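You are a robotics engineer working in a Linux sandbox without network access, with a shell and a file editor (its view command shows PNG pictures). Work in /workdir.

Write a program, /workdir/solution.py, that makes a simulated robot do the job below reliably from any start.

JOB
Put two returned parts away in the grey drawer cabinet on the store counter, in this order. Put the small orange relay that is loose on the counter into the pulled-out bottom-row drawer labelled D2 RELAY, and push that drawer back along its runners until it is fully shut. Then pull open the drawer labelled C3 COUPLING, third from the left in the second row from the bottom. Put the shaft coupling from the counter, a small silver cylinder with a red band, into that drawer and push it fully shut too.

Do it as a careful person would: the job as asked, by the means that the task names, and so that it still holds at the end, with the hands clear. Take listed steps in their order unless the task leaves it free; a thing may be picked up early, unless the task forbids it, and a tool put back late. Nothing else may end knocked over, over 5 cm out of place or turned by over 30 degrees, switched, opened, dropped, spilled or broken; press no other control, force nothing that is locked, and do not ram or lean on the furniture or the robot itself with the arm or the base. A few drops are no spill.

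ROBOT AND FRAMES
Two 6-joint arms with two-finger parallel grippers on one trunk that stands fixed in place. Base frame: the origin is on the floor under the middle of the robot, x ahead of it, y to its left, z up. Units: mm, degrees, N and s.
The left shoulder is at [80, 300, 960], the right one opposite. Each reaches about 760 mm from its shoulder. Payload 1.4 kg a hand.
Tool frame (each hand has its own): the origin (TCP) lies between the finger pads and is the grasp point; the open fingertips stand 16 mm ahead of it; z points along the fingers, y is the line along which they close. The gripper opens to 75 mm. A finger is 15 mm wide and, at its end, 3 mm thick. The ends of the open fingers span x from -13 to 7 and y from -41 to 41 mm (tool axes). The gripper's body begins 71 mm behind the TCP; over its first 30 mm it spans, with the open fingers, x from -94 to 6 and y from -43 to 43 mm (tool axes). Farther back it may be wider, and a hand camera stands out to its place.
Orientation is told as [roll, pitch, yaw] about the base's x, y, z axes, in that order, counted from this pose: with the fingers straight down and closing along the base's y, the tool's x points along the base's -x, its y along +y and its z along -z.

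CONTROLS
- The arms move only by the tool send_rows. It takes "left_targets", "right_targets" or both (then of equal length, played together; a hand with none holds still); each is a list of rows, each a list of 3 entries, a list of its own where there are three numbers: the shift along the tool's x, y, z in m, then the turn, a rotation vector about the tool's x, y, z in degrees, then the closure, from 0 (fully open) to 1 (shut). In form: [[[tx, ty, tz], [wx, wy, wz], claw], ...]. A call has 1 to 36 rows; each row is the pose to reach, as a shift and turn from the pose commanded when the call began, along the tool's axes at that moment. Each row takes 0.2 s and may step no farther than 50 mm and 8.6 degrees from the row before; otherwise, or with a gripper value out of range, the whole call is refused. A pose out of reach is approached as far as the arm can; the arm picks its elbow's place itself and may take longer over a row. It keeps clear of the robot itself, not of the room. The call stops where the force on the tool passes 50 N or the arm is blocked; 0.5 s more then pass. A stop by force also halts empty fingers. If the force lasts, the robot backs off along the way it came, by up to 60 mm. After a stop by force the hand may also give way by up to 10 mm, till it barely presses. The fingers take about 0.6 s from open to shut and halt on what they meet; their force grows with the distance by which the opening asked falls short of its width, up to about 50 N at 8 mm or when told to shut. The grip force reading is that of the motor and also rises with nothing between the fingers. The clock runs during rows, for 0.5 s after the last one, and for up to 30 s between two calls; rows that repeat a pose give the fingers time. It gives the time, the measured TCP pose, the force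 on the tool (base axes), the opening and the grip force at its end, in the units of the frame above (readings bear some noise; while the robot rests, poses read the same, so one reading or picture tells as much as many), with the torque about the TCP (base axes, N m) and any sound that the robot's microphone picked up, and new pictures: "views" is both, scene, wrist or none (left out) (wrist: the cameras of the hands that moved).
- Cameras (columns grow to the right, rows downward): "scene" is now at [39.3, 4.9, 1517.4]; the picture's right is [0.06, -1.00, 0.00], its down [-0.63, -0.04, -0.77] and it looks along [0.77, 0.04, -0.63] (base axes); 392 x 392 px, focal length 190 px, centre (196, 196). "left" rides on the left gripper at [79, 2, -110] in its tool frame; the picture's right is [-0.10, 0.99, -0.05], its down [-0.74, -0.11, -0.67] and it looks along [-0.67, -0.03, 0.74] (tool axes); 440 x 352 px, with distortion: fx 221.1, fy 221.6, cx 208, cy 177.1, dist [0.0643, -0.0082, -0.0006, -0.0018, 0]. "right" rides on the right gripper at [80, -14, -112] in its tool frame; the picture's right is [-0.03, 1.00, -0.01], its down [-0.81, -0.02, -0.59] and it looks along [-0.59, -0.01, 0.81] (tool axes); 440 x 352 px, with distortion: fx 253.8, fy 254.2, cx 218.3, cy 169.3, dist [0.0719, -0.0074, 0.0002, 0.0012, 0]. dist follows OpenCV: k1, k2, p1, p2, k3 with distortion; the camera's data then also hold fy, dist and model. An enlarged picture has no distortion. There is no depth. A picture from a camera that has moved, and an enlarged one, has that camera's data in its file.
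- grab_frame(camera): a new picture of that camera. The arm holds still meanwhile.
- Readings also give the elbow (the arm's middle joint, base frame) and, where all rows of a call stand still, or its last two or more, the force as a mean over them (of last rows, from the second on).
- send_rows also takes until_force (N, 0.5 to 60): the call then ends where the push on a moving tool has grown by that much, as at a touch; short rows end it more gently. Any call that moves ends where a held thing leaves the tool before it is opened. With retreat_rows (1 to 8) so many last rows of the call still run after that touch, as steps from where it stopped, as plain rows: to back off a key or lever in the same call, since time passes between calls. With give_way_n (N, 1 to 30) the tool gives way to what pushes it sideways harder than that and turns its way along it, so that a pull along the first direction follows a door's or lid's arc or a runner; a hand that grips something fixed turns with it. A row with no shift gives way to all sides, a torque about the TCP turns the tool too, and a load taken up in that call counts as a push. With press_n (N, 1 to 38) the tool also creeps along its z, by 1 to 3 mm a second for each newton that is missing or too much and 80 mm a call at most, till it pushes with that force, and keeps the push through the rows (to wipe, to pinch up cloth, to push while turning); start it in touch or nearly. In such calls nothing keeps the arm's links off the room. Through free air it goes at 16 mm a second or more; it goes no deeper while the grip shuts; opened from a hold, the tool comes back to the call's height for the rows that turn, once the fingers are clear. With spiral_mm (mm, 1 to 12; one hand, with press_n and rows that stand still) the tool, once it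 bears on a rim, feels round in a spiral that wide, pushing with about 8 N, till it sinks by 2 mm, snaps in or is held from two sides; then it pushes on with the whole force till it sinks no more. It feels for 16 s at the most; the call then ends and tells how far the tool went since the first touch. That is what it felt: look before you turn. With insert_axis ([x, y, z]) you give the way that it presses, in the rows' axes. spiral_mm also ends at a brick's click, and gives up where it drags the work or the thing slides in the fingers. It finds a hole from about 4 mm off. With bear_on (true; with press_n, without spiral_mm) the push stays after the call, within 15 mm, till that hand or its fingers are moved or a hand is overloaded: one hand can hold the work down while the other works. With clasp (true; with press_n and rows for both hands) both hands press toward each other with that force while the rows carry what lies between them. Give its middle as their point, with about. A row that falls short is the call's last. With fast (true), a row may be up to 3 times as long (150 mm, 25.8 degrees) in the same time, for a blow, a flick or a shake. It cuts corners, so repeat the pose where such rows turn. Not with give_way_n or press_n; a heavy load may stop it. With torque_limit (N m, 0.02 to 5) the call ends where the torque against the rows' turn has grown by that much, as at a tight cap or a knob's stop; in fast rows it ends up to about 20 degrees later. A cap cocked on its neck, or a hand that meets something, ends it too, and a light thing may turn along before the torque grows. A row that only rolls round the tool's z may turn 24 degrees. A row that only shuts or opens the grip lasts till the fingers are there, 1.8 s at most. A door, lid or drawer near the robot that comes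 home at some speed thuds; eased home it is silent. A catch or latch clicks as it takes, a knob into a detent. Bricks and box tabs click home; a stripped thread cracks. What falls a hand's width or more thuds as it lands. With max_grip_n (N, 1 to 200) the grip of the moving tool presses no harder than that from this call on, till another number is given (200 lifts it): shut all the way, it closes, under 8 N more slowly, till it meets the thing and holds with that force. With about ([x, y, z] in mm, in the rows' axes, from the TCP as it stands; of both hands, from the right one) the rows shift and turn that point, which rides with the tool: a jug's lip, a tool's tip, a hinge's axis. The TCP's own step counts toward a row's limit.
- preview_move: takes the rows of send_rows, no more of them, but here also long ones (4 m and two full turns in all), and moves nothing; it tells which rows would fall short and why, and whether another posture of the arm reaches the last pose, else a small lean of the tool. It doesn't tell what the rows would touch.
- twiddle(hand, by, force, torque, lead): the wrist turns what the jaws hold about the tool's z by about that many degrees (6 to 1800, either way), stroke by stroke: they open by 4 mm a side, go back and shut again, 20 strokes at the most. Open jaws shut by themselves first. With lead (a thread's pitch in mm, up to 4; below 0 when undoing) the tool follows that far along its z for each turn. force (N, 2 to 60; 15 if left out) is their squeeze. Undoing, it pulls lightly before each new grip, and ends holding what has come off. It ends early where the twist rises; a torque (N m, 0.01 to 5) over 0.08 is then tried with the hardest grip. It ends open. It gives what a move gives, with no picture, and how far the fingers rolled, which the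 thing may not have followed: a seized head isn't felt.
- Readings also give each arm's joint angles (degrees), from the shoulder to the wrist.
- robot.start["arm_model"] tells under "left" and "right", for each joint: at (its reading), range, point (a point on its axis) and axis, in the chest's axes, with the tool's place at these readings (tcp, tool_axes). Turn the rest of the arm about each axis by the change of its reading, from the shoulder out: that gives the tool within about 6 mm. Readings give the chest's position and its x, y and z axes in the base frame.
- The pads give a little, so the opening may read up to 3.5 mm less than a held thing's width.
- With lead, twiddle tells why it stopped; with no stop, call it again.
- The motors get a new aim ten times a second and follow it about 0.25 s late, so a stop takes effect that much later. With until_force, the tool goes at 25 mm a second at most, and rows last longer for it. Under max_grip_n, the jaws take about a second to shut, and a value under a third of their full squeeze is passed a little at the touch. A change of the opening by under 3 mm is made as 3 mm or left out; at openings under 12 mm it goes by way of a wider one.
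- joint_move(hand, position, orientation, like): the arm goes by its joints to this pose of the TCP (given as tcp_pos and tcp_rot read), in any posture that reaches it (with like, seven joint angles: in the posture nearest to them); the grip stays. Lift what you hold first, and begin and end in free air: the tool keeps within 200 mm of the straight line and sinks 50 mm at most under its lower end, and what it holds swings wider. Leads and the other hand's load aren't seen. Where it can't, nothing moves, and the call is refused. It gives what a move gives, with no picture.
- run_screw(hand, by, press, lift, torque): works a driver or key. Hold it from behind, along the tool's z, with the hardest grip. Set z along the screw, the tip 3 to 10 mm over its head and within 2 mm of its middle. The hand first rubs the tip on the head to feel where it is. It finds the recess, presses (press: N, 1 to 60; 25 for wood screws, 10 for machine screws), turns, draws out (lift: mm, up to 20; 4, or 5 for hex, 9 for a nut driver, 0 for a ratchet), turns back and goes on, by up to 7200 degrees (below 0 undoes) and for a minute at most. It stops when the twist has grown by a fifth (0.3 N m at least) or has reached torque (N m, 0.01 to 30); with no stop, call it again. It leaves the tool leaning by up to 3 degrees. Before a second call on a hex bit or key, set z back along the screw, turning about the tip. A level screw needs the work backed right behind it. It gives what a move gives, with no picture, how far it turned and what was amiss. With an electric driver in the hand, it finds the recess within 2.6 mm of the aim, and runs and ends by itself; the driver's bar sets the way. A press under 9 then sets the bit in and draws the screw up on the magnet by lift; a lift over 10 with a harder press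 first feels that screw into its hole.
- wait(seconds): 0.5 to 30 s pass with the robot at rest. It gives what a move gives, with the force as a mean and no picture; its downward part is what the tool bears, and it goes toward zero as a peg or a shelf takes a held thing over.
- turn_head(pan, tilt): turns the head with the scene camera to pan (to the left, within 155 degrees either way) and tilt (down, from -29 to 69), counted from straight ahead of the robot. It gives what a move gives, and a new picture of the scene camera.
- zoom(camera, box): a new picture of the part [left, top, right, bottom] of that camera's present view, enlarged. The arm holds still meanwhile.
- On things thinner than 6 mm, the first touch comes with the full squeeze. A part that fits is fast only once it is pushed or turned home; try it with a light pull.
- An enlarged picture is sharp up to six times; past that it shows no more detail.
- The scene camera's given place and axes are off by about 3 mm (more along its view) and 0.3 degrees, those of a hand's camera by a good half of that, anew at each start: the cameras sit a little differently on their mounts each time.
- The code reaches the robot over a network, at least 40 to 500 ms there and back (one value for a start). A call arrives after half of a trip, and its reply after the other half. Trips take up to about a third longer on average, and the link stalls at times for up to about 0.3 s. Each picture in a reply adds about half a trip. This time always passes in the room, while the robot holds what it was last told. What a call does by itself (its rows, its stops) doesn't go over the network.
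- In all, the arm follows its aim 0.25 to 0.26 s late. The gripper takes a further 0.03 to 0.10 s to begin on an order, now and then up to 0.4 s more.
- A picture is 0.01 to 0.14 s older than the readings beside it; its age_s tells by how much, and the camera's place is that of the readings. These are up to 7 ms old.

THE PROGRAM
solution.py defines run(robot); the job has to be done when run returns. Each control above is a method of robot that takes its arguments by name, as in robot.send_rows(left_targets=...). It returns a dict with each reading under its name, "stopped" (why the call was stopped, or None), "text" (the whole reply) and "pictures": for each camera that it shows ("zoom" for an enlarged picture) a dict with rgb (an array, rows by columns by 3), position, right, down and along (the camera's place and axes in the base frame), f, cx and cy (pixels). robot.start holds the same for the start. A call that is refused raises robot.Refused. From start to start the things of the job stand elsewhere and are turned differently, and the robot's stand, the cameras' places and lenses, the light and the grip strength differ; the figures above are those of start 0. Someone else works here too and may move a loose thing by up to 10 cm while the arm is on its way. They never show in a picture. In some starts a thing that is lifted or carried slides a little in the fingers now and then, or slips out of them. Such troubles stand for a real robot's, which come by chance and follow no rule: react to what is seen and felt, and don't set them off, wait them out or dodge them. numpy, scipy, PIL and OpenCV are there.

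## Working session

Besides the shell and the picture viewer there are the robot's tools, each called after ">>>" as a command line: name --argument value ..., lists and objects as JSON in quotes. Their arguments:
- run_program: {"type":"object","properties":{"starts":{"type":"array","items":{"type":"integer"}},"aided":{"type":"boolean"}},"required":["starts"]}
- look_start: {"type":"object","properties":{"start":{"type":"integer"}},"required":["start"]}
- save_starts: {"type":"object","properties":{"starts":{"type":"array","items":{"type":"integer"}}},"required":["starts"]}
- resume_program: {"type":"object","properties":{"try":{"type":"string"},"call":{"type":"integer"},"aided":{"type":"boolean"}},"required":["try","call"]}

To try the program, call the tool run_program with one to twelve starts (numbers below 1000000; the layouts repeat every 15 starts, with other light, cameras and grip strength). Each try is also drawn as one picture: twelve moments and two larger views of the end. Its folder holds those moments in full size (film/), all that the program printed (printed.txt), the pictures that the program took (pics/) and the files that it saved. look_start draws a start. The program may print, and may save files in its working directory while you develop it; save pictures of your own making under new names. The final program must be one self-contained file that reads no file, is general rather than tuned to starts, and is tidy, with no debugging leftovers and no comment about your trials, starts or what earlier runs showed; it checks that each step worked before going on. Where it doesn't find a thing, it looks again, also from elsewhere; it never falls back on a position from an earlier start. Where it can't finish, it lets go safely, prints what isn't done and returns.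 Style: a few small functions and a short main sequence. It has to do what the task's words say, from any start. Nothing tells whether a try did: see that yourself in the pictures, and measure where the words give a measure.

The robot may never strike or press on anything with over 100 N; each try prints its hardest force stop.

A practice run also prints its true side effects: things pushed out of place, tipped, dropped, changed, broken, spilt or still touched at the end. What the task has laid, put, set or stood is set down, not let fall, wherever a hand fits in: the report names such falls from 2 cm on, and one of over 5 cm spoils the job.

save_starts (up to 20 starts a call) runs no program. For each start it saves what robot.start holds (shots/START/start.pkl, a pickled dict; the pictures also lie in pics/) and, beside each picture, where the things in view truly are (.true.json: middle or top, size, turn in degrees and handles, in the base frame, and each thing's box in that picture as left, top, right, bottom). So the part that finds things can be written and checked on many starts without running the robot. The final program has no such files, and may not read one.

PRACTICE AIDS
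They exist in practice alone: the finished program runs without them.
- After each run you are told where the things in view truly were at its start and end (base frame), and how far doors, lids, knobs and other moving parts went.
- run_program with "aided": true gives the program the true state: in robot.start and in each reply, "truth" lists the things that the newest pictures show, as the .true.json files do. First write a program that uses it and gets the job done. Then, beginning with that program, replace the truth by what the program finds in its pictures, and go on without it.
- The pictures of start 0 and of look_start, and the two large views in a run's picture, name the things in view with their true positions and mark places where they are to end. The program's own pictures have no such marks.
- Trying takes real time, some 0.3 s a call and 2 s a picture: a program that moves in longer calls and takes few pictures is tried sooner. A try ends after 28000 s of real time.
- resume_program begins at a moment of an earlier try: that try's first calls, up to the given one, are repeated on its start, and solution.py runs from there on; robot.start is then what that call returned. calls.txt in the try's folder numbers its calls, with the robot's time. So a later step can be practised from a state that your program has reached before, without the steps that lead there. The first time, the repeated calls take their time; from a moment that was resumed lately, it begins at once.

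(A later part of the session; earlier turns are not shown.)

View /workdir/tmp/m0.png

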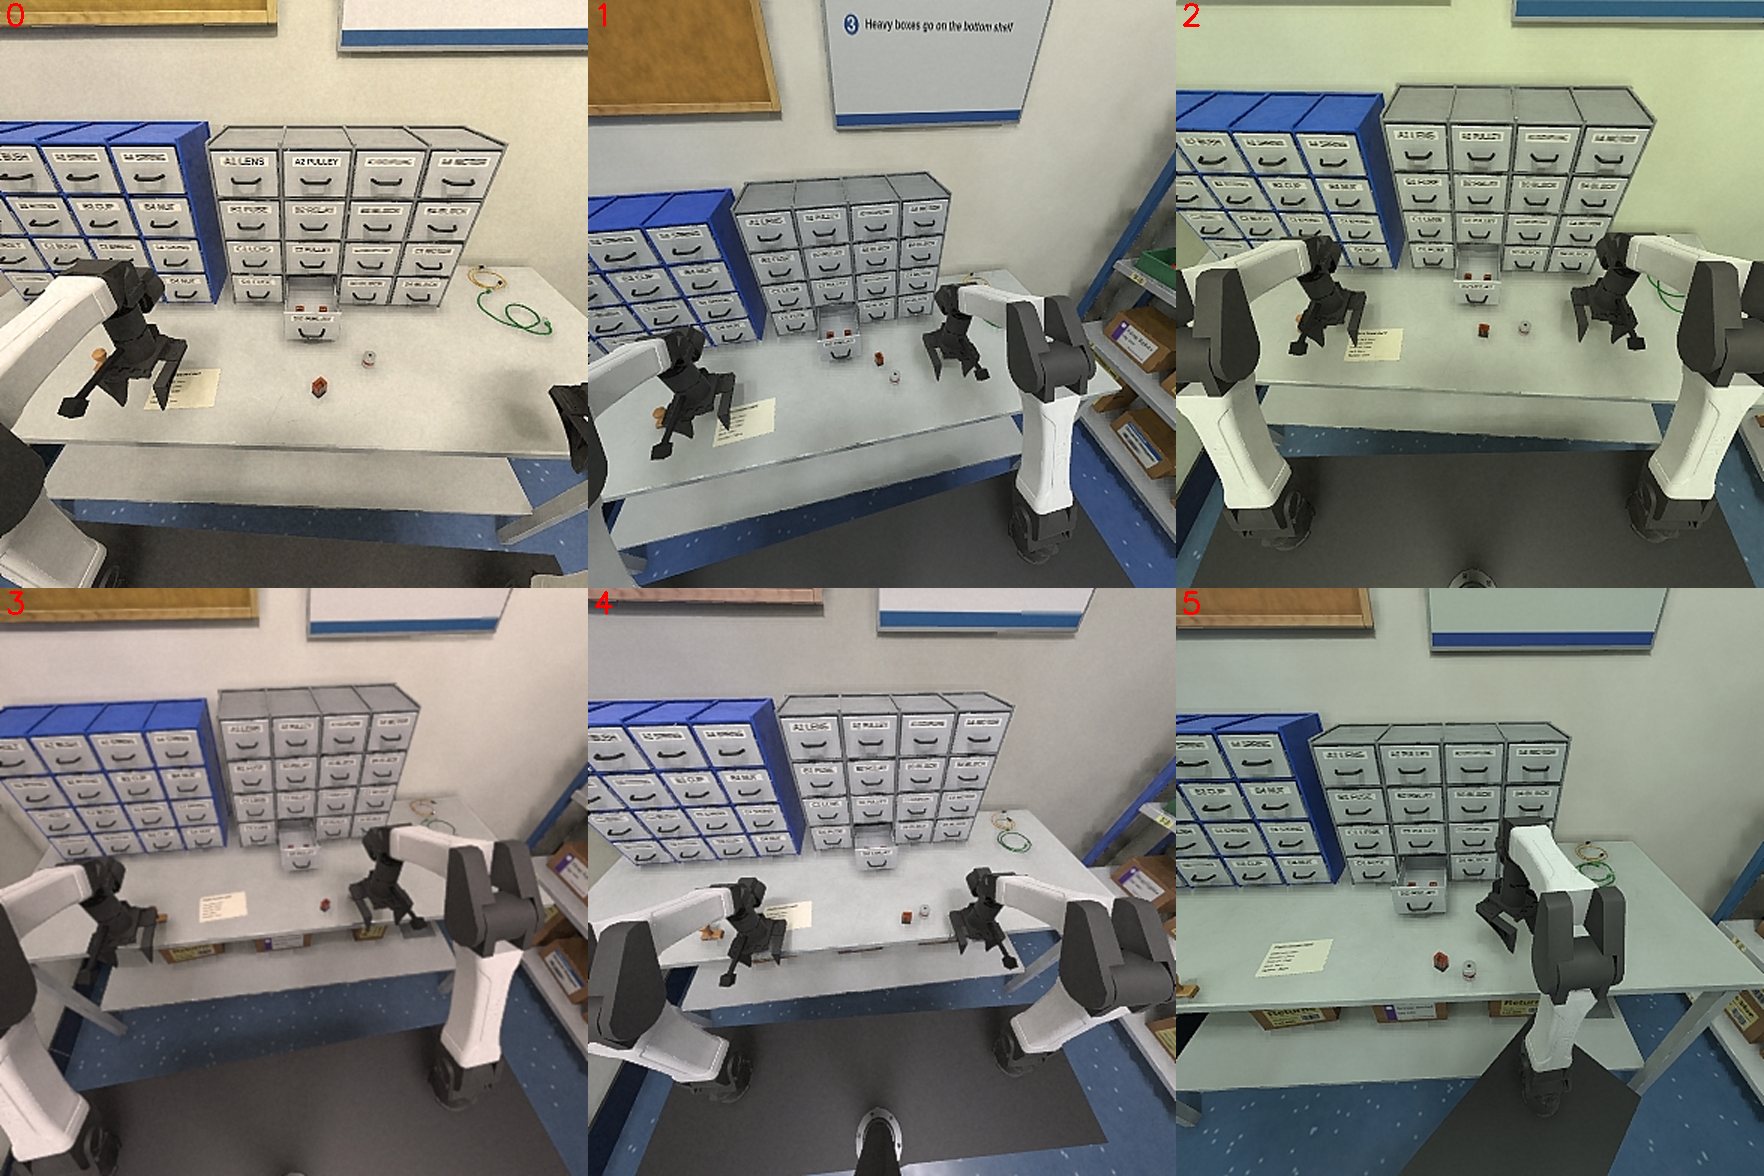

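View /workdir/tmp/m1.png

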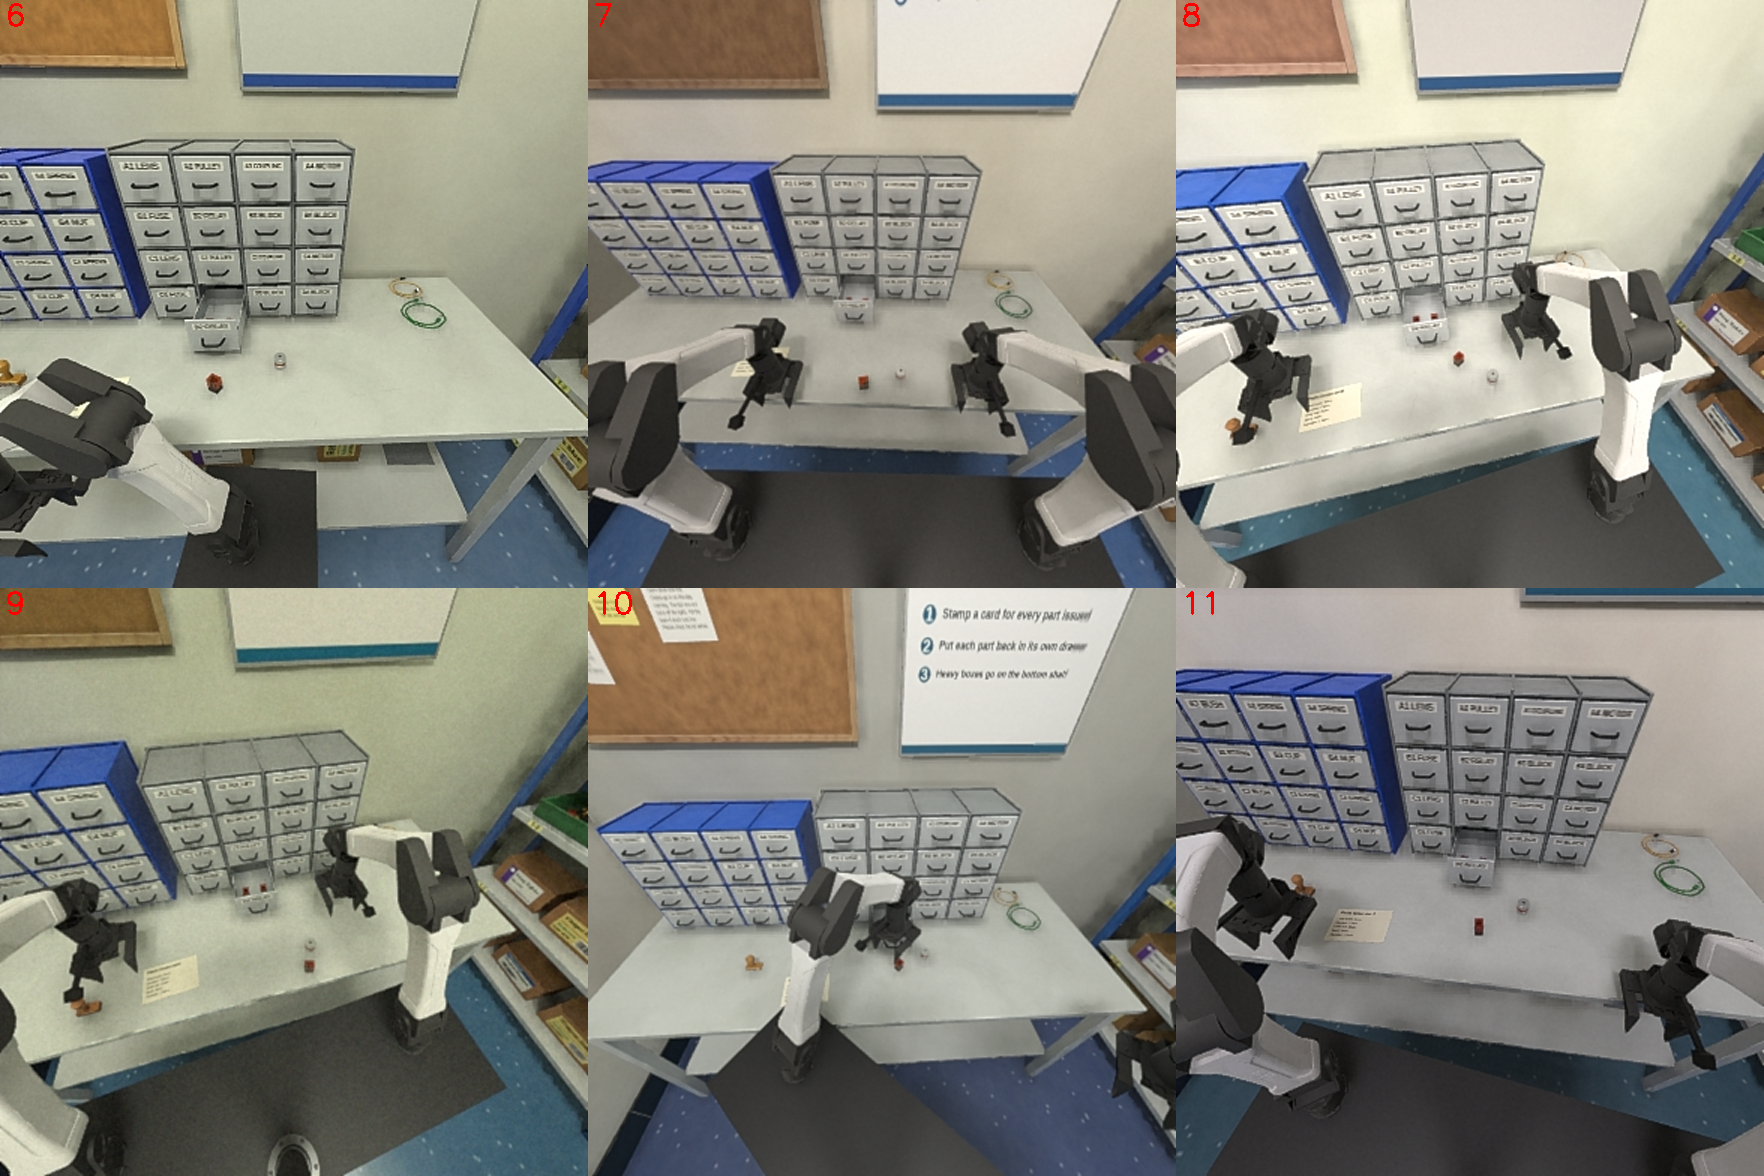

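View /workdir/tmp/m2.png

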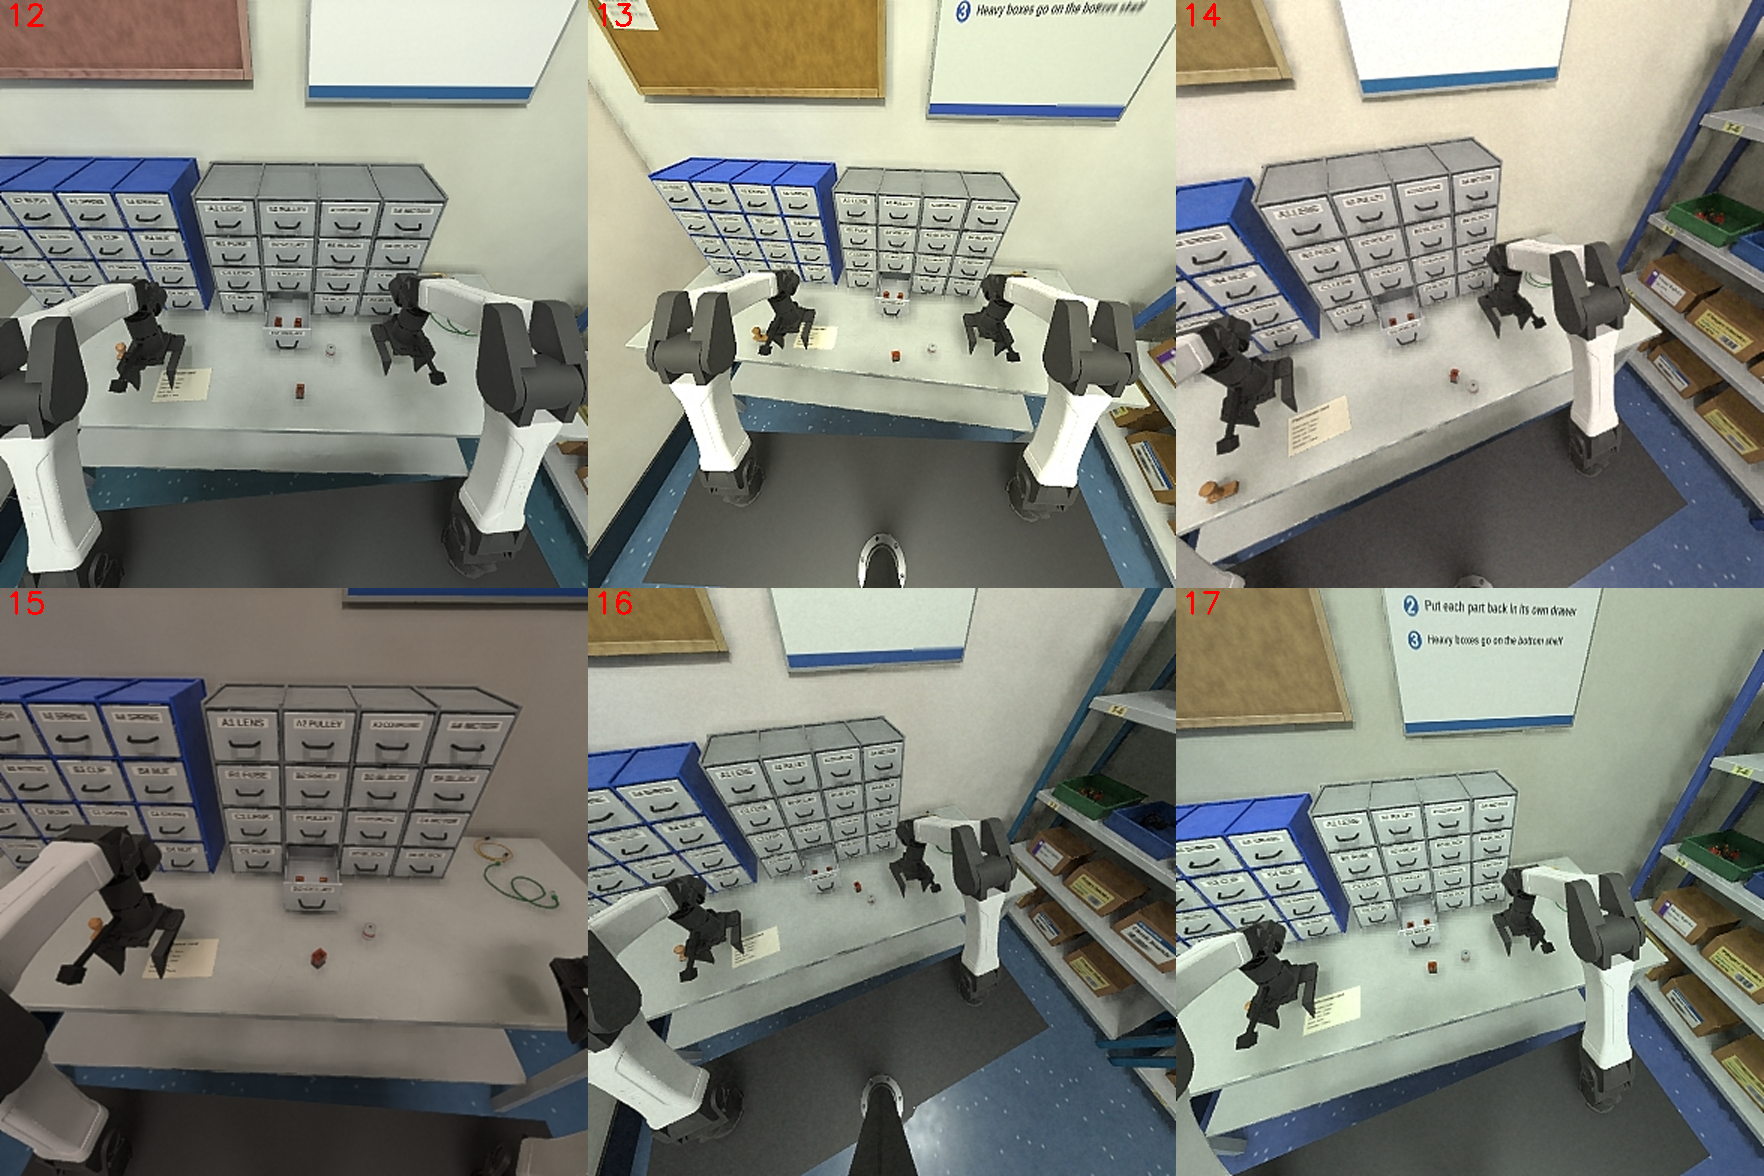

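```bash
cd /workdir && python3 -c "
import json,pickle
for s in range(20):
    T={}
    for c in ['scene','left','right']:
        for t in json.load(open(f'shots/{s}/pics/000_{c}.true.json'))['things']: T[t['name']]=t
    d=pickle.load(open(f'shots/{s}/start.pkl','rb'))
    print('---',s,d['left_tcp_pos'],d['right_tcp_pos'],d['head pan, tilt'],d['pictures']['scene']['position'],d['pictures']['scene']['f'],d['chest position'])
    for n in ['timer relay','shaft coupling']:
        t=T.get(n); print('  ',n,t and (t['centre'],t['size'],t['yaw'],t['tilt'],t['foot_top_z']))
    for n in ['d-two','c-three']:
        t=T.get('electrics cabinet drawer '+n); print('  ',n,t and (t['centre'],t['handles'],t['axis'],t['now'],t['shut_open']))
    print('  ',[(n,T[n]['centre']) for n in T if 'drawer' not in n and n not in ['timer relay','shaft coupling']], [(n,T[n]['now']) for n in T if 'drawer' in n and abs(T[n]['now'])>0.5 and 'd-two' not in n])
"
```

```text
--- 0 [305.9, 300.3, 1033.2] [236.7, -463.1, 1034.7] [3.3, 39.3] [  39.3    4.9 1517.4] 190.4 [0.0, -0.0, 959.9]
   timer relay ([427.0, -32.0, 918.0], [30.0, 23.0, 40.0], -46.0, 0, [898.0, 938.0])
   shaft coupling ([515.0, -160.0, 917.0], [31.0, 31.0, 38.0], 7.0, 0, [898.0, 936.0])
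   d-two ([656.0, -9.0, 943.0], [[551.0, -12.0, 956.0]], [-1.0, -0.03, 0.0], 156.1, [0.0, 156.0])
   c-three ([816.0, -170.0, 1057.0], [[712.0, -173.0, 1070.0]], [-1.0, -0.03, 0.0], 0.0, [0.0, 156.0])
   [('issue card', [421.0, 296.0, 898.0]), ('pre-inked stamp', [463.0, 509.0, 935.0])] []
--- 1 [396.9, 302.3, 885.4] [397.6, -301.8, 884.1] [-13.7, 39.7] [  36.8  -20.1 1516.7] 180.2 [0.0, 0.1, 959.9]
   timer relay ([536.0, -132.0, 827.0], [27.0, 21.0, 36.0], 8.0, 0, [808.0, 845.0])
   shaft coupling ([462.0, -162.0, 826.0], [31.0, 31.0, 36.0], -8.0, 0, [808.0, 844.0])
   d-two ([636.0, -23.0, 852.0], [[542.0, -19.0, 864.0]], [-1.0, 0.04, 0.0], 141.0, [0.0, 141.0])
   c-three ([771.0, -167.0, 961.0], [[677.0, -163.0, 973.0]], [-1.0, 0.04, 0.0], 0.0, [0.0, 141.0])
   [('issue card', [441.0, 250.0, 809.0]), ('pre-inked stamp', [482.0, 441.0, 842.0]), ('camera cable', [632.0, -598.0, 813.0])] []
--- 2 [397.0, 303.2, 885.3] [396.8, -302.4, 884.3] [-1.0, 50.5] [ 3.0600e+01 -1.4000e+00  1.5015e+03] 203.1 [-0.1, 0.1, 960.1]
   timer relay ([462.0, -41.0, 820.0], [26.0, 21.0, 35.0], -104.0, 0, [802.0, 838.0])
   shaft coupling ([468.0, -150.0, 820.0], [30.0, 30.0, 34.0], 8.0, 0, [802.0, 837.0])
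   d-two ([620.0, -30.0, 845.0], [[529.0, -24.0, 857.0]], [-1.0, 0.07, 0.0], 136.6, [0.0, 137.0])
   c-three ([747.0, -176.0, 953.0], [[656.0, -170.0, 965.0]], [-1.0, 0.07, 0.0], 0.0, [0.0, 137.0])
   [('issue card', [437.0, 246.0, 803.0]), ('pre-inked stamp', [484.0, 430.0, 835.0]), ('camera cable', [612.0, -603.0, 807.0])] []
--- 3 [397.0, 302.9, 886.3] [397.7, -297.8, 884.7] [-9.2, 48.3] [  31.5  -12.5 1504.4] 194.1 [0.1, 0.0, 959.9]
   timer relay ([540.0, -190.0, 803.0], [26.0, 20.0, 35.0], -53.0, 0, [785.0, 820.0])
   shaft coupling ([566.0, -283.0, 801.0], [29.0, 29.0, 33.0], 14.0, 0, [785.0, 818.0])
   d-two ([770.0, -148.0, 828.0], [[673.0, -145.0, 840.0]], [-1.0, 0.04, 0.0], 145.5, [0.0, 146.0])
   c-three ([910.0, -288.0, 935.0], [[813.0, -284.0, 947.0]], [-1.0, 0.04, 0.0], 0.0, [0.0, 146.0])
   [('pre-inked stamp', [577.0, 302.0, 817.0]), ('issue card', [599.0, 115.0, 785.0])] []
--- 4 [306.2, 299.9, 884.5] [305.9, -300.2, 884.2] [-4.0, 48.4] [  32.3   -5.4 1504.3] 151.6 [0.0, -0.0, 960.1]
   timer relay ([419.0, -115.0, 895.0], [29.0, 23.0, 39.0], 81.0, 0, [876.0, 915.0])
   shaft coupling ([438.0, -174.0, 896.0], [32.0, 32.0, 40.0], 12.0, 0, [876.0, 916.0])
   d-two ([714.0, -30.0, 922.0], [[618.0, -34.0, 935.0]], [-1.0, -0.04, 0.0], 143.7, [0.0, 144.0])
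   c-three ([865.0, -189.0, 1038.0], [[769.0, -193.0, 1051.0]], [-1.0, -0.04, 0.0], 0.0, [0.0, 144.0])
   [('issue card', [461.0, 270.0, 876.0]), ('pre-inked stamp', [402.0, 475.0, 912.0])] []
--- 5 [306.1, 301.8, 1033.2] [237.8, -460.9, 1034.0] [-45.6, 37.0] [  14.8  -62.1 1520.8] 195.8 [-0.1, 0.0, 959.9]
   timer relay ([390.0, -342.0, 923.0], [30.0, 24.0, 41.0], 10.0, 0, [903.0, 944.0])
   shaft coupling ([321.0, -372.0, 923.0], [34.0, 34.0, 40.0], -27.0, 0, [903.0, 942.0])
   d-two ([630.0, -474.0, 947.0], [[550.0, -400.0, 959.0]], [-0.73, 0.68, 0.0], 163.6, [0.0, 164.0])
   c-three ([636.0, -708.0, 1057.0], [[556.0, -633.0, 1070.0]], [-0.73, 0.68, 0.0], 0.0, [0.0, 164.0])
   [] []
--- 6 [396.4, 300.6, 885.3] [397.1, -299.8, 884.5] [-87.3, 32.3] [ -41.7  -89.3 1528. ] 195.3 [-0.0, 0.0, 959.8]
   timer relay ([177.0, -584.0, 947.0], [30.0, 24.0, 41.0], -24.0, 0, [926.0, 967.0])
   shaft coupling ([21.0, -671.0, 945.0], [32.0, 32.0, 38.0], -70.0, 0, [926.0, 964.0])
   d-two ([215.0, -784.0, 976.0], [[205.0, -673.0, 990.0]], [-0.09, 1.0, 0.0], 167.1, [0.0, 167.0])
   c-three ([80.0, -964.0, 1101.0], [[70.0, -853.0, 1115.0]], [-0.09, 1.0, 0.0], 0.0, [0.0, 167.0])
   [('issue card', [484.0, -545.0, 927.0]), ('pre-inked stamp', [704.0, -576.0, 964.0])] []
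--- 7 [305.6, 300.0, 884.2] [299.1, -246.1, 883.6] [1.2, 40.8] [  38.5    1.8 1515.1] 150.8 [0.2, 0.1, 959.8]
   timer relay ([367.0, 61.0, 889.0], [29.0, 23.0, 39.0], -82.0, 0, [870.0, 909.0])
   shaft coupling ([399.0, -48.0, 888.0], [32.0, 32.0, 37.0], -19.0, 0, [870.0, 907.0])
   d-two ([680.0, 112.0, 917.0], [[582.0, 113.0, 930.0]], [-1.0, 0.02, 0.0], 138.8, [0.0, 147.0])
   c-three ([816.0, -40.0, 1036.0], [[718.0, -39.0, 1049.0]], [-1.0, 0.02, 0.0], 0.0, [0.0, 147.0])
   [('issue card', [445.0, 401.0, 870.0])] []
--- 8 [393.4, 303.3, 892.0] [394.9, -300.7, 884.1] [-15.7, 43.9] [  33.1  -22.2 1510.6] 183.3 [-0.2, -0.1, 960.1]
   timer relay ([460.0, -109.0, 830.0], [27.0, 21.0, 36.0], 122.0, 0, [812.0, 849.0])
   shaft coupling ([380.0, -183.0, 831.0], [28.0, 28.0, 37.0], 4.0, 0, [812.0, 849.0])
   d-two ([608.0, -40.0, 856.0], [[514.0, -33.0, 869.0]], [-1.0, 0.07, 0.0], 141.4, [0.0, 141.0])
   c-three ([739.0, -188.0, 967.0], [[645.0, -181.0, 980.0]], [-1.0, 0.07, 0.0], 0.0, [0.0, 141.0])
   [('issue card', [425.0, 237.0, 812.0]), ('pre-inked stamp', [412.0, 430.0, 846.0]), ('plug-in relay', [612.0, -13.0, 850.0])] []
--- 9 [396.5, 303.1, 885.7] [393.9, -300.7, 884.8] [-18.7, 48.8] [  28.   -25.1 1503.7] 169.9 [0.2, -0.0, 960.3]
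   timer relay ([290.0, -159.0, 820.0], [26.0, 21.0, 36.0], 72.0, 0, [802.0, 838.0])
   shaft coupling ([349.0, -184.0, 819.0], [31.0, 31.0, 34.0], -13.0, 0, [802.0, 836.0])
   d-two ([579.0, -75.0, 842.0], [[487.0, -69.0, 853.0]], [-1.0, 0.07, 0.0], 129.5, [0.0, 138.0])
   c-three ([699.0, -225.0, 941.0], [[607.0, -218.0, 952.0]], [-1.0, 0.07, 0.0], 0.0, [0.0, 138.0])
   [('pre-inked stamp', [365.0, 399.0, 836.0]), ('issue card', [385.0, 208.0, 803.0])] []
--- 10 [396.4, 300.2, 885.0] [397.2, -302.5, 884.2] [35.7, 38.5] [  23.9   50.2 1518.6] 163.0 [-0.2, -0.2, 960.0]
   timer relay ([437.0, 271.0, 795.0], [26.0, 20.0, 35.0], 172.0, 0, [777.0, 812.0])
   shaft coupling ([527.0, 223.0, 793.0], [29.0, 29.0, 32.0], 57.0, 0, [777.0, 809.0])
   d-two ([534.0, 369.0, 821.0], [[461.0, 311.0, 833.0]], [-0.78, -0.62, 0.0], 132.7, [0.0, 140.0])
   c-three ([731.0, 334.0, 931.0], [[658.0, 276.0, 943.0]], [-0.78, -0.62, 0.0], 0.0, [0.0, 140.0])
   [('issue card', [206.0, 467.0, 777.0])] []
--- 11 [235.1, 459.9, 1035.1] [308.8, -297.8, 885.1] [13.5, 45.0] [  33.1   19.  1509.1] 183.9 [-0.1, -0.3, 959.9]
   timer relay ([466.0, 99.0, 915.0], [30.0, 23.0, 40.0], 14.0, 0, [895.0, 935.0])
   shaft coupling ([565.0, -7.0, 913.0], [34.0, 34.0, 36.0], -13.0, 0, [895.0, 931.0])
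   d-two ([684.0, 166.0, 942.0], [[586.0, 154.0, 955.0]], [-0.99, -0.12, 0.0], 144.6, [0.0, 148.0])
   c-three ([845.0, 36.0, 1060.0], [[747.0, 24.0, 1073.0]], [-0.99, -0.12, 0.0], 0.0, [0.0, 148.0])
   [('issue card', [409.0, 420.0, 896.0]), ('pre-inked stamp', [477.0, 641.0, 932.0])] []
--- 12 [397.3, 300.1, 884.4] [393.4, -303.2, 884.5] [-4.2, 44.1] [  35.8   -6.  1510.3] 188.9 [0.1, -0.0, 959.9]
   timer relay ([391.0, -51.0, 810.0], [26.0, 21.0, 36.0], -9.0, 0, [793.0, 828.0])
   shaft coupling ([511.0, -153.0, 810.0], [28.0, 28.0, 35.0], -6.0, 0, [793.0, 828.0])
   d-two ([606.0, -34.0, 833.0], [[507.0, -24.0, 844.0]], [-1.0, 0.1, 0.0], 137.3, [0.0, 149.0])
   c-three ([728.0, -196.0, 934.0], [[629.0, -186.0, 945.0]], [-1.0, 0.1, 0.0], 0.0, [0.0, 149.0])Traceback (most recent call last):
  File "<string>", line 13, in <module>
    print('  ',[(n,T[n]['centre']) for n in T if 'drawer' not in n and n not in ['timer relay','shaft coupling']], [(n,T[n]['now']) for n in T if 'drawer' in n and abs(T[n]['now'])>0.5 and 'd-two' not in n])
                                                                                                                                                                        ~~~~^^^^^^^
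KeyError: 'now'
```

```bash
cd /workdir && cat > tmp/lst.py <<'E'
import json,pickle,sys
import numpy as np
for s in map(int,sys.argv[1:]):
    T={}
    for c in ['scene','left','right']:
        for t in json.load(open(f'shots/{s}/pics/000_{c}.true.json'))['things']: T[t['name']]=t
    d=pickle.load(open(f'shots/{s}/start.pkl','rb'))
    print('---',s,d['left_tcp_pos'],d['right_tcp_pos'],d['head pan, tilt'],d['pictures']['scene']['position'],d['pictures']['scene']['f'])
    for n in ['timer relay','shaft coupling']:
        t=T.get(n); print('  ',n,t and (t['centre'],t['size'],t['yaw'],t['tilt'],t['foot_top_z']))
    for n in ['d-two','c-three']:
        t=T.get('electrics cabinet drawer '+n); print('  ',n,t and (t['centre'],t['handles'],t['axis'],t['now'],t['shut_open']))
    print('  ',[(n,T[n]['centre']) for n in T if 'now' not in T[n] and n not in ['timer relay','shaft coupling']], [(n,T[n]['now']) for n in T if abs(T[n].get('now',0))>0.5 and 'd-two' not in n])
E
python3 tmp/lst.py 12 13 14 15 16 17 18 19; grep -h -o '{"name": "plug-in[^}]*}' shots/*/pics/*.true.json; cat shots/*/pics/*.true.json | grep -o '"name": "[^"]*"' | sort | uniq -c; grep -h -o '{"name": "[^"]*drawer cabinet[^}]*}' shots/*/pics/*.true.json
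```

```text
--- 12 [397.3, 300.1, 884.4] [393.4, -303.2, 884.5] [-4.2, 44.1] [  35.8   -6.  1510.3] 188.9
   timer relay ([391.0, -51.0, 810.0], [26.0, 21.0, 36.0], -9.0, 0, [793.0, 828.0])
   shaft coupling ([511.0, -153.0, 810.0], [28.0, 28.0, 35.0], -6.0, 0, [793.0, 828.0])
   d-two ([606.0, -34.0, 833.0], [[507.0, -24.0, 844.0]], [-1.0, 0.1, 0.0], 137.3, [0.0, 149.0])
   c-three ([728.0, -196.0, 934.0], [[629.0, -186.0, 945.0]], [-1.0, 0.1, 0.0], 0.0, [0.0, 149.0])
{"name": "plug-in relay", "centre": [604.0, -64.0, 828.0], "size": [26.0, 21.0, 36.0], "yaw": -11.0, "tilt": 0, "foot_top_z": [810.0, 846.0]}
{"name": "plug-in relay", "centre": [611.0, -4.0, 828.0], "size": [26.0, 21.0, 36.0], "yaw": -10.0, "tilt": 0, "foot_top_z": [810.0, 846.0]}
{"name": "plug-in relay", "centre": [604.0, -64.0, 828.0], "size": [26.0, 21.0, 36.0], "yaw": -11.0, "tilt": 0, "foot_top_z": [810.0, 846.0], "box": [405, 278, 430, 293]}
{"name": "plug-in relay", "centre": [611.0, -4.0, 828.0], "size": [26.0, 21.0, 36.0], "yaw": -10.0, "tilt": 0, "foot_top_z": [810.0, 846.0], "box": [432, 273, 456, 301]}
{"name": "plug-in relay", "centre": [604.0, -64.0, 828.0], "size": [26.0, 21.0, 36.0], "yaw": -11.0, "tilt": 0, "foot_top_z": [810.0, 846.0], "box": [196, 212, 201, 219]}
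{"name": "plug-in relay", "centre": [611.0, -4.0, 828.0], "size": [26.0, 21.0, 36.0], "yaw": -10.0, "tilt": 0, "foot_top_z": [810.0, 846.0], "box": [183, 211, 188, 218]}
{"name": "plug-in relay", "centre": [650.0, -49.0, 849.0], "size": [27.0, 21.0, 36.0], "yaw": -10.0, "tilt": 0, "foot_top_z": [831.0, 867.0]}
{"name": "plug-in relay", "centre": [656.0, 7.0, 849.0], "size": [27.0, 21.0, 36.0], "yaw": -9.0, "tilt": 0, "foot_top_z": [831.0, 867.0]}
{"name": "plug-in relay", "centre": [650.0, -49.0, 849.0], "size": [27.0, 21.0, 36.0], "yaw": -10.0, "tilt": 0, "foot_top_z": [831.0, 867.0], "box": [410, 294, 424, 305]}
{"name": "plug-in relay", "centre": [656.0, 7.0, 849.0], "size": [27.0, 21.0, 36.0], "yaw": -9.0, "tilt": 0, "foot_top_z": [831.0, 867.0], "box": [428, 290, 442, 304]}
{"name": "plug-in relay", "centre": [650.0, -49.0, 849.0], "size": [27.0, 21.0, 36.0], "yaw": -10.0, "tilt": 0, "foot_top_z": [831.0, 867.0]}
{"name": "plug-in relay", "centre": [656.0, 7.0, 849.0], "size": [27.0, 21.0, 36.0], "yaw": -9.0, "tilt": 0, "foot_top_z": [831.0, 867.0]}
{"name": "plug-in relay", "centre": [585.0, -53.0, 836.0], "size": [26.0, 21.0, 36.0], "yaw": -6.0, "tilt": 0, "foot_top_z": [818.0, 854.0]}
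{"name": "plug-in relay", "centre": [587.0, 3.0, 836.0], "size": [26.0, 21.0, 36.0], "yaw": -5.0, "tilt": 0, "foot_top_z": [818.0, 854.0]}
{"name": "plug-in relay", "centre": [585.0, -53.0, 836.0], "size": [26.0, 21.0, 36.0], "yaw": -6.0, "tilt": 0, "foot_top_z": [818.0, 854.0], "box": [411, 314, 426, 328]}
{"name": "plug-in relay", "centre": [587.0, 3.0, 836.0], "size": [26.0, 21.0, 36.0], "yaw": -5.0, "tilt": 0, "foot_top_z": [818.0, 854.0], "box": [429, 307, 451, 330]}
{"name": "plug-in relay", "centre": [585.0, -53.0, 836.0], "size": [26.0, 21.0, 36.0], "yaw": -6.0, "tilt": 0, "foot_top_z": [818.0, 854.0]}
{"name": "plug-in relay", "centre": [587.0, 3.0, 836.0], "size": [26.0, 21.0, 36.0], "yaw": -5.0, "tilt": 0, "foot_top_z": [818.0, 854.0]}
{"name": "plug-in relay", "centre": [612.0, -13.0, 850.0], "size": [27.0, 21.0, 36.0], "yaw": -8.0, "tilt": 0, "foot_top_z": [831.0, 868.0]}
{"name": "plug-in relay", "centre": [612.0, -13.0, 850.0], "size": [27.0, 21.0, 36.0], "yaw": -8.0, "tilt": 0, "foot_top_z": [831.0, 868.0], "box": [391, 304, 400, 315]}
{"name": "plug-in relay", "centre": [612.0, -13.0, 850.0], "size": [27.0, 21.0, 36.0], "yaw": -8.0, "tilt": 0, "foot_top_z": [831.0, 868.0]}
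     21 "name": "camera cable"
      3 "name": "electrics cabinet drawer a-one"
      3 "name": "electrics cabinet drawer a-three"
      3 "name": "electrics cabinet drawer a-two"
     27 "name": "electrics cabinet drawer b-four"
      3 "name": "electrics cabinet drawer b-one"
     21 "name": "electrics cabinet drawer b-three"
      3 "name": "electrics cabinet drawer b-two"
     27 "name": "electrics cabinet drawer c-four"
     60 "name": "electrics cabinet drawer c-three"
      3 "name": "electrics cabinet drawer c-two"
     27 "name": "electrics cabinet drawer d-four"
      3 "name": "electrics cabinet drawer d-one"
     30 "name": "electrics cabinet drawer d-three"
      3 "name": "electrics cabinet drawer d-two floor"
     60 "name": "electrics cabinet drawer d-two"
     18 "name": "fittings cabinet drawer b-four"
     30 "name": "fittings cabinet drawer c-four"
     12 "name": "fittings cabinet drawer c-three"
     27 "name": "fittings cabinet drawer d-four"
     18 "name": "fittings cabinet drawer d-three"
     57 "name": "issue card"
     21 "name": "plug-in relay"
     51 "name": "pre-inked stamp"
     60 "name": "shaft coupling"
     60 "name": "timer relay"Traceback (most recent call last):
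  File "/workdir/tmp/lst.py", line 13, in <module>
    print('  ',[(n,T[n]['centre']) for n in T if 'now' not in T[n] and n not in ['timer relay','shaft coupling']], [(n,T[n]['now']) for n in T if abs(T[n].get('now',0))>0.5 and 'd-two' not in n])
                   ~~~~^^^^^^^^^^
KeyError: 'centre'
```

>>> save_starts --starts '[20,21,22,23,24,25,26,27,28,29,30,31,32,33,34,35,36,40,1005,50006]'

```text
shots/20: start.pkl, pics/000_scene.true.json, pics/000_right.true.json, pics/000_left.true.json
shots/21: start.pkl, pics/000_scene.true.json, pics/000_right.true.json, pics/000_left.true.json
shots/22: start.pkl, pics/000_scene.true.json, pics/000_right.true.json, pics/000_left.true.json
shots/23: start.pkl, pics/000_scene.true.json, pics/000_right.true.json, pics/000_left.true.json
shots/24: start.pkl, pics/000_scene.true.json, pics/000_right.true.json, pics/000_left.true.json
shots/25: start.pkl, pics/000_scene.true.json, pics/000_right.true.json, pics/000_left.true.json
shots/26: start.pkl, pics/000_scene.true.json, pics/000_right.true.json, pics/000_left.true.json
shots/27: start.pkl, pics/000_scene.true.json, pics/000_right.true.json, pics/000_left.true.json
shots/28: start.pkl, pics/000_scene.true.json, pics/000_right.true.json, pics/000_left.true.json
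shots/29: start.pkl, pics/000_scene.true.json, pics/000_right.true.json, pics/000_left.true.json
shots/30: start.pkl, pics/000_scene.true.json, pics/000_right.true.json, pics/000_left.true.json
shots/31: start.pkl, pics/000_scene.true.json, pics/000_right.true.json, pics/000_left.true.json
shots/32: start.pkl, pics/000_scene.true.json, pics/000_right.true.json, pics/000_left.true.json
shots/33: start.pkl, pics/000_scene.true.json, pics/000_right.true.json, pics/000_left.true.json
shots/34: start.pkl, pics/000_scene.true.json, pics/000_right.true.json, pics/000_left.true.json
shots/35: start.pkl, pics/000_scene.true.json, pics/000_right.true.json, pics/000_left.true.json
shots/36: start.pkl, pics/000_scene.true.json, pics/000_right.true.json, pics/000_left.true.json
shots/40: start.pkl, pics/000_scene.true.json, pics/000_right.true.json, pics/000_left.true.json
shots/1005: start.pkl, pics/000_scene.true.json, pics/000_right.true.json, pics/000_left.true.json
shots/50006: start.pkl, pics/000_scene.true.json, pics/000_right.true.json, pics/000_left.true.json
```

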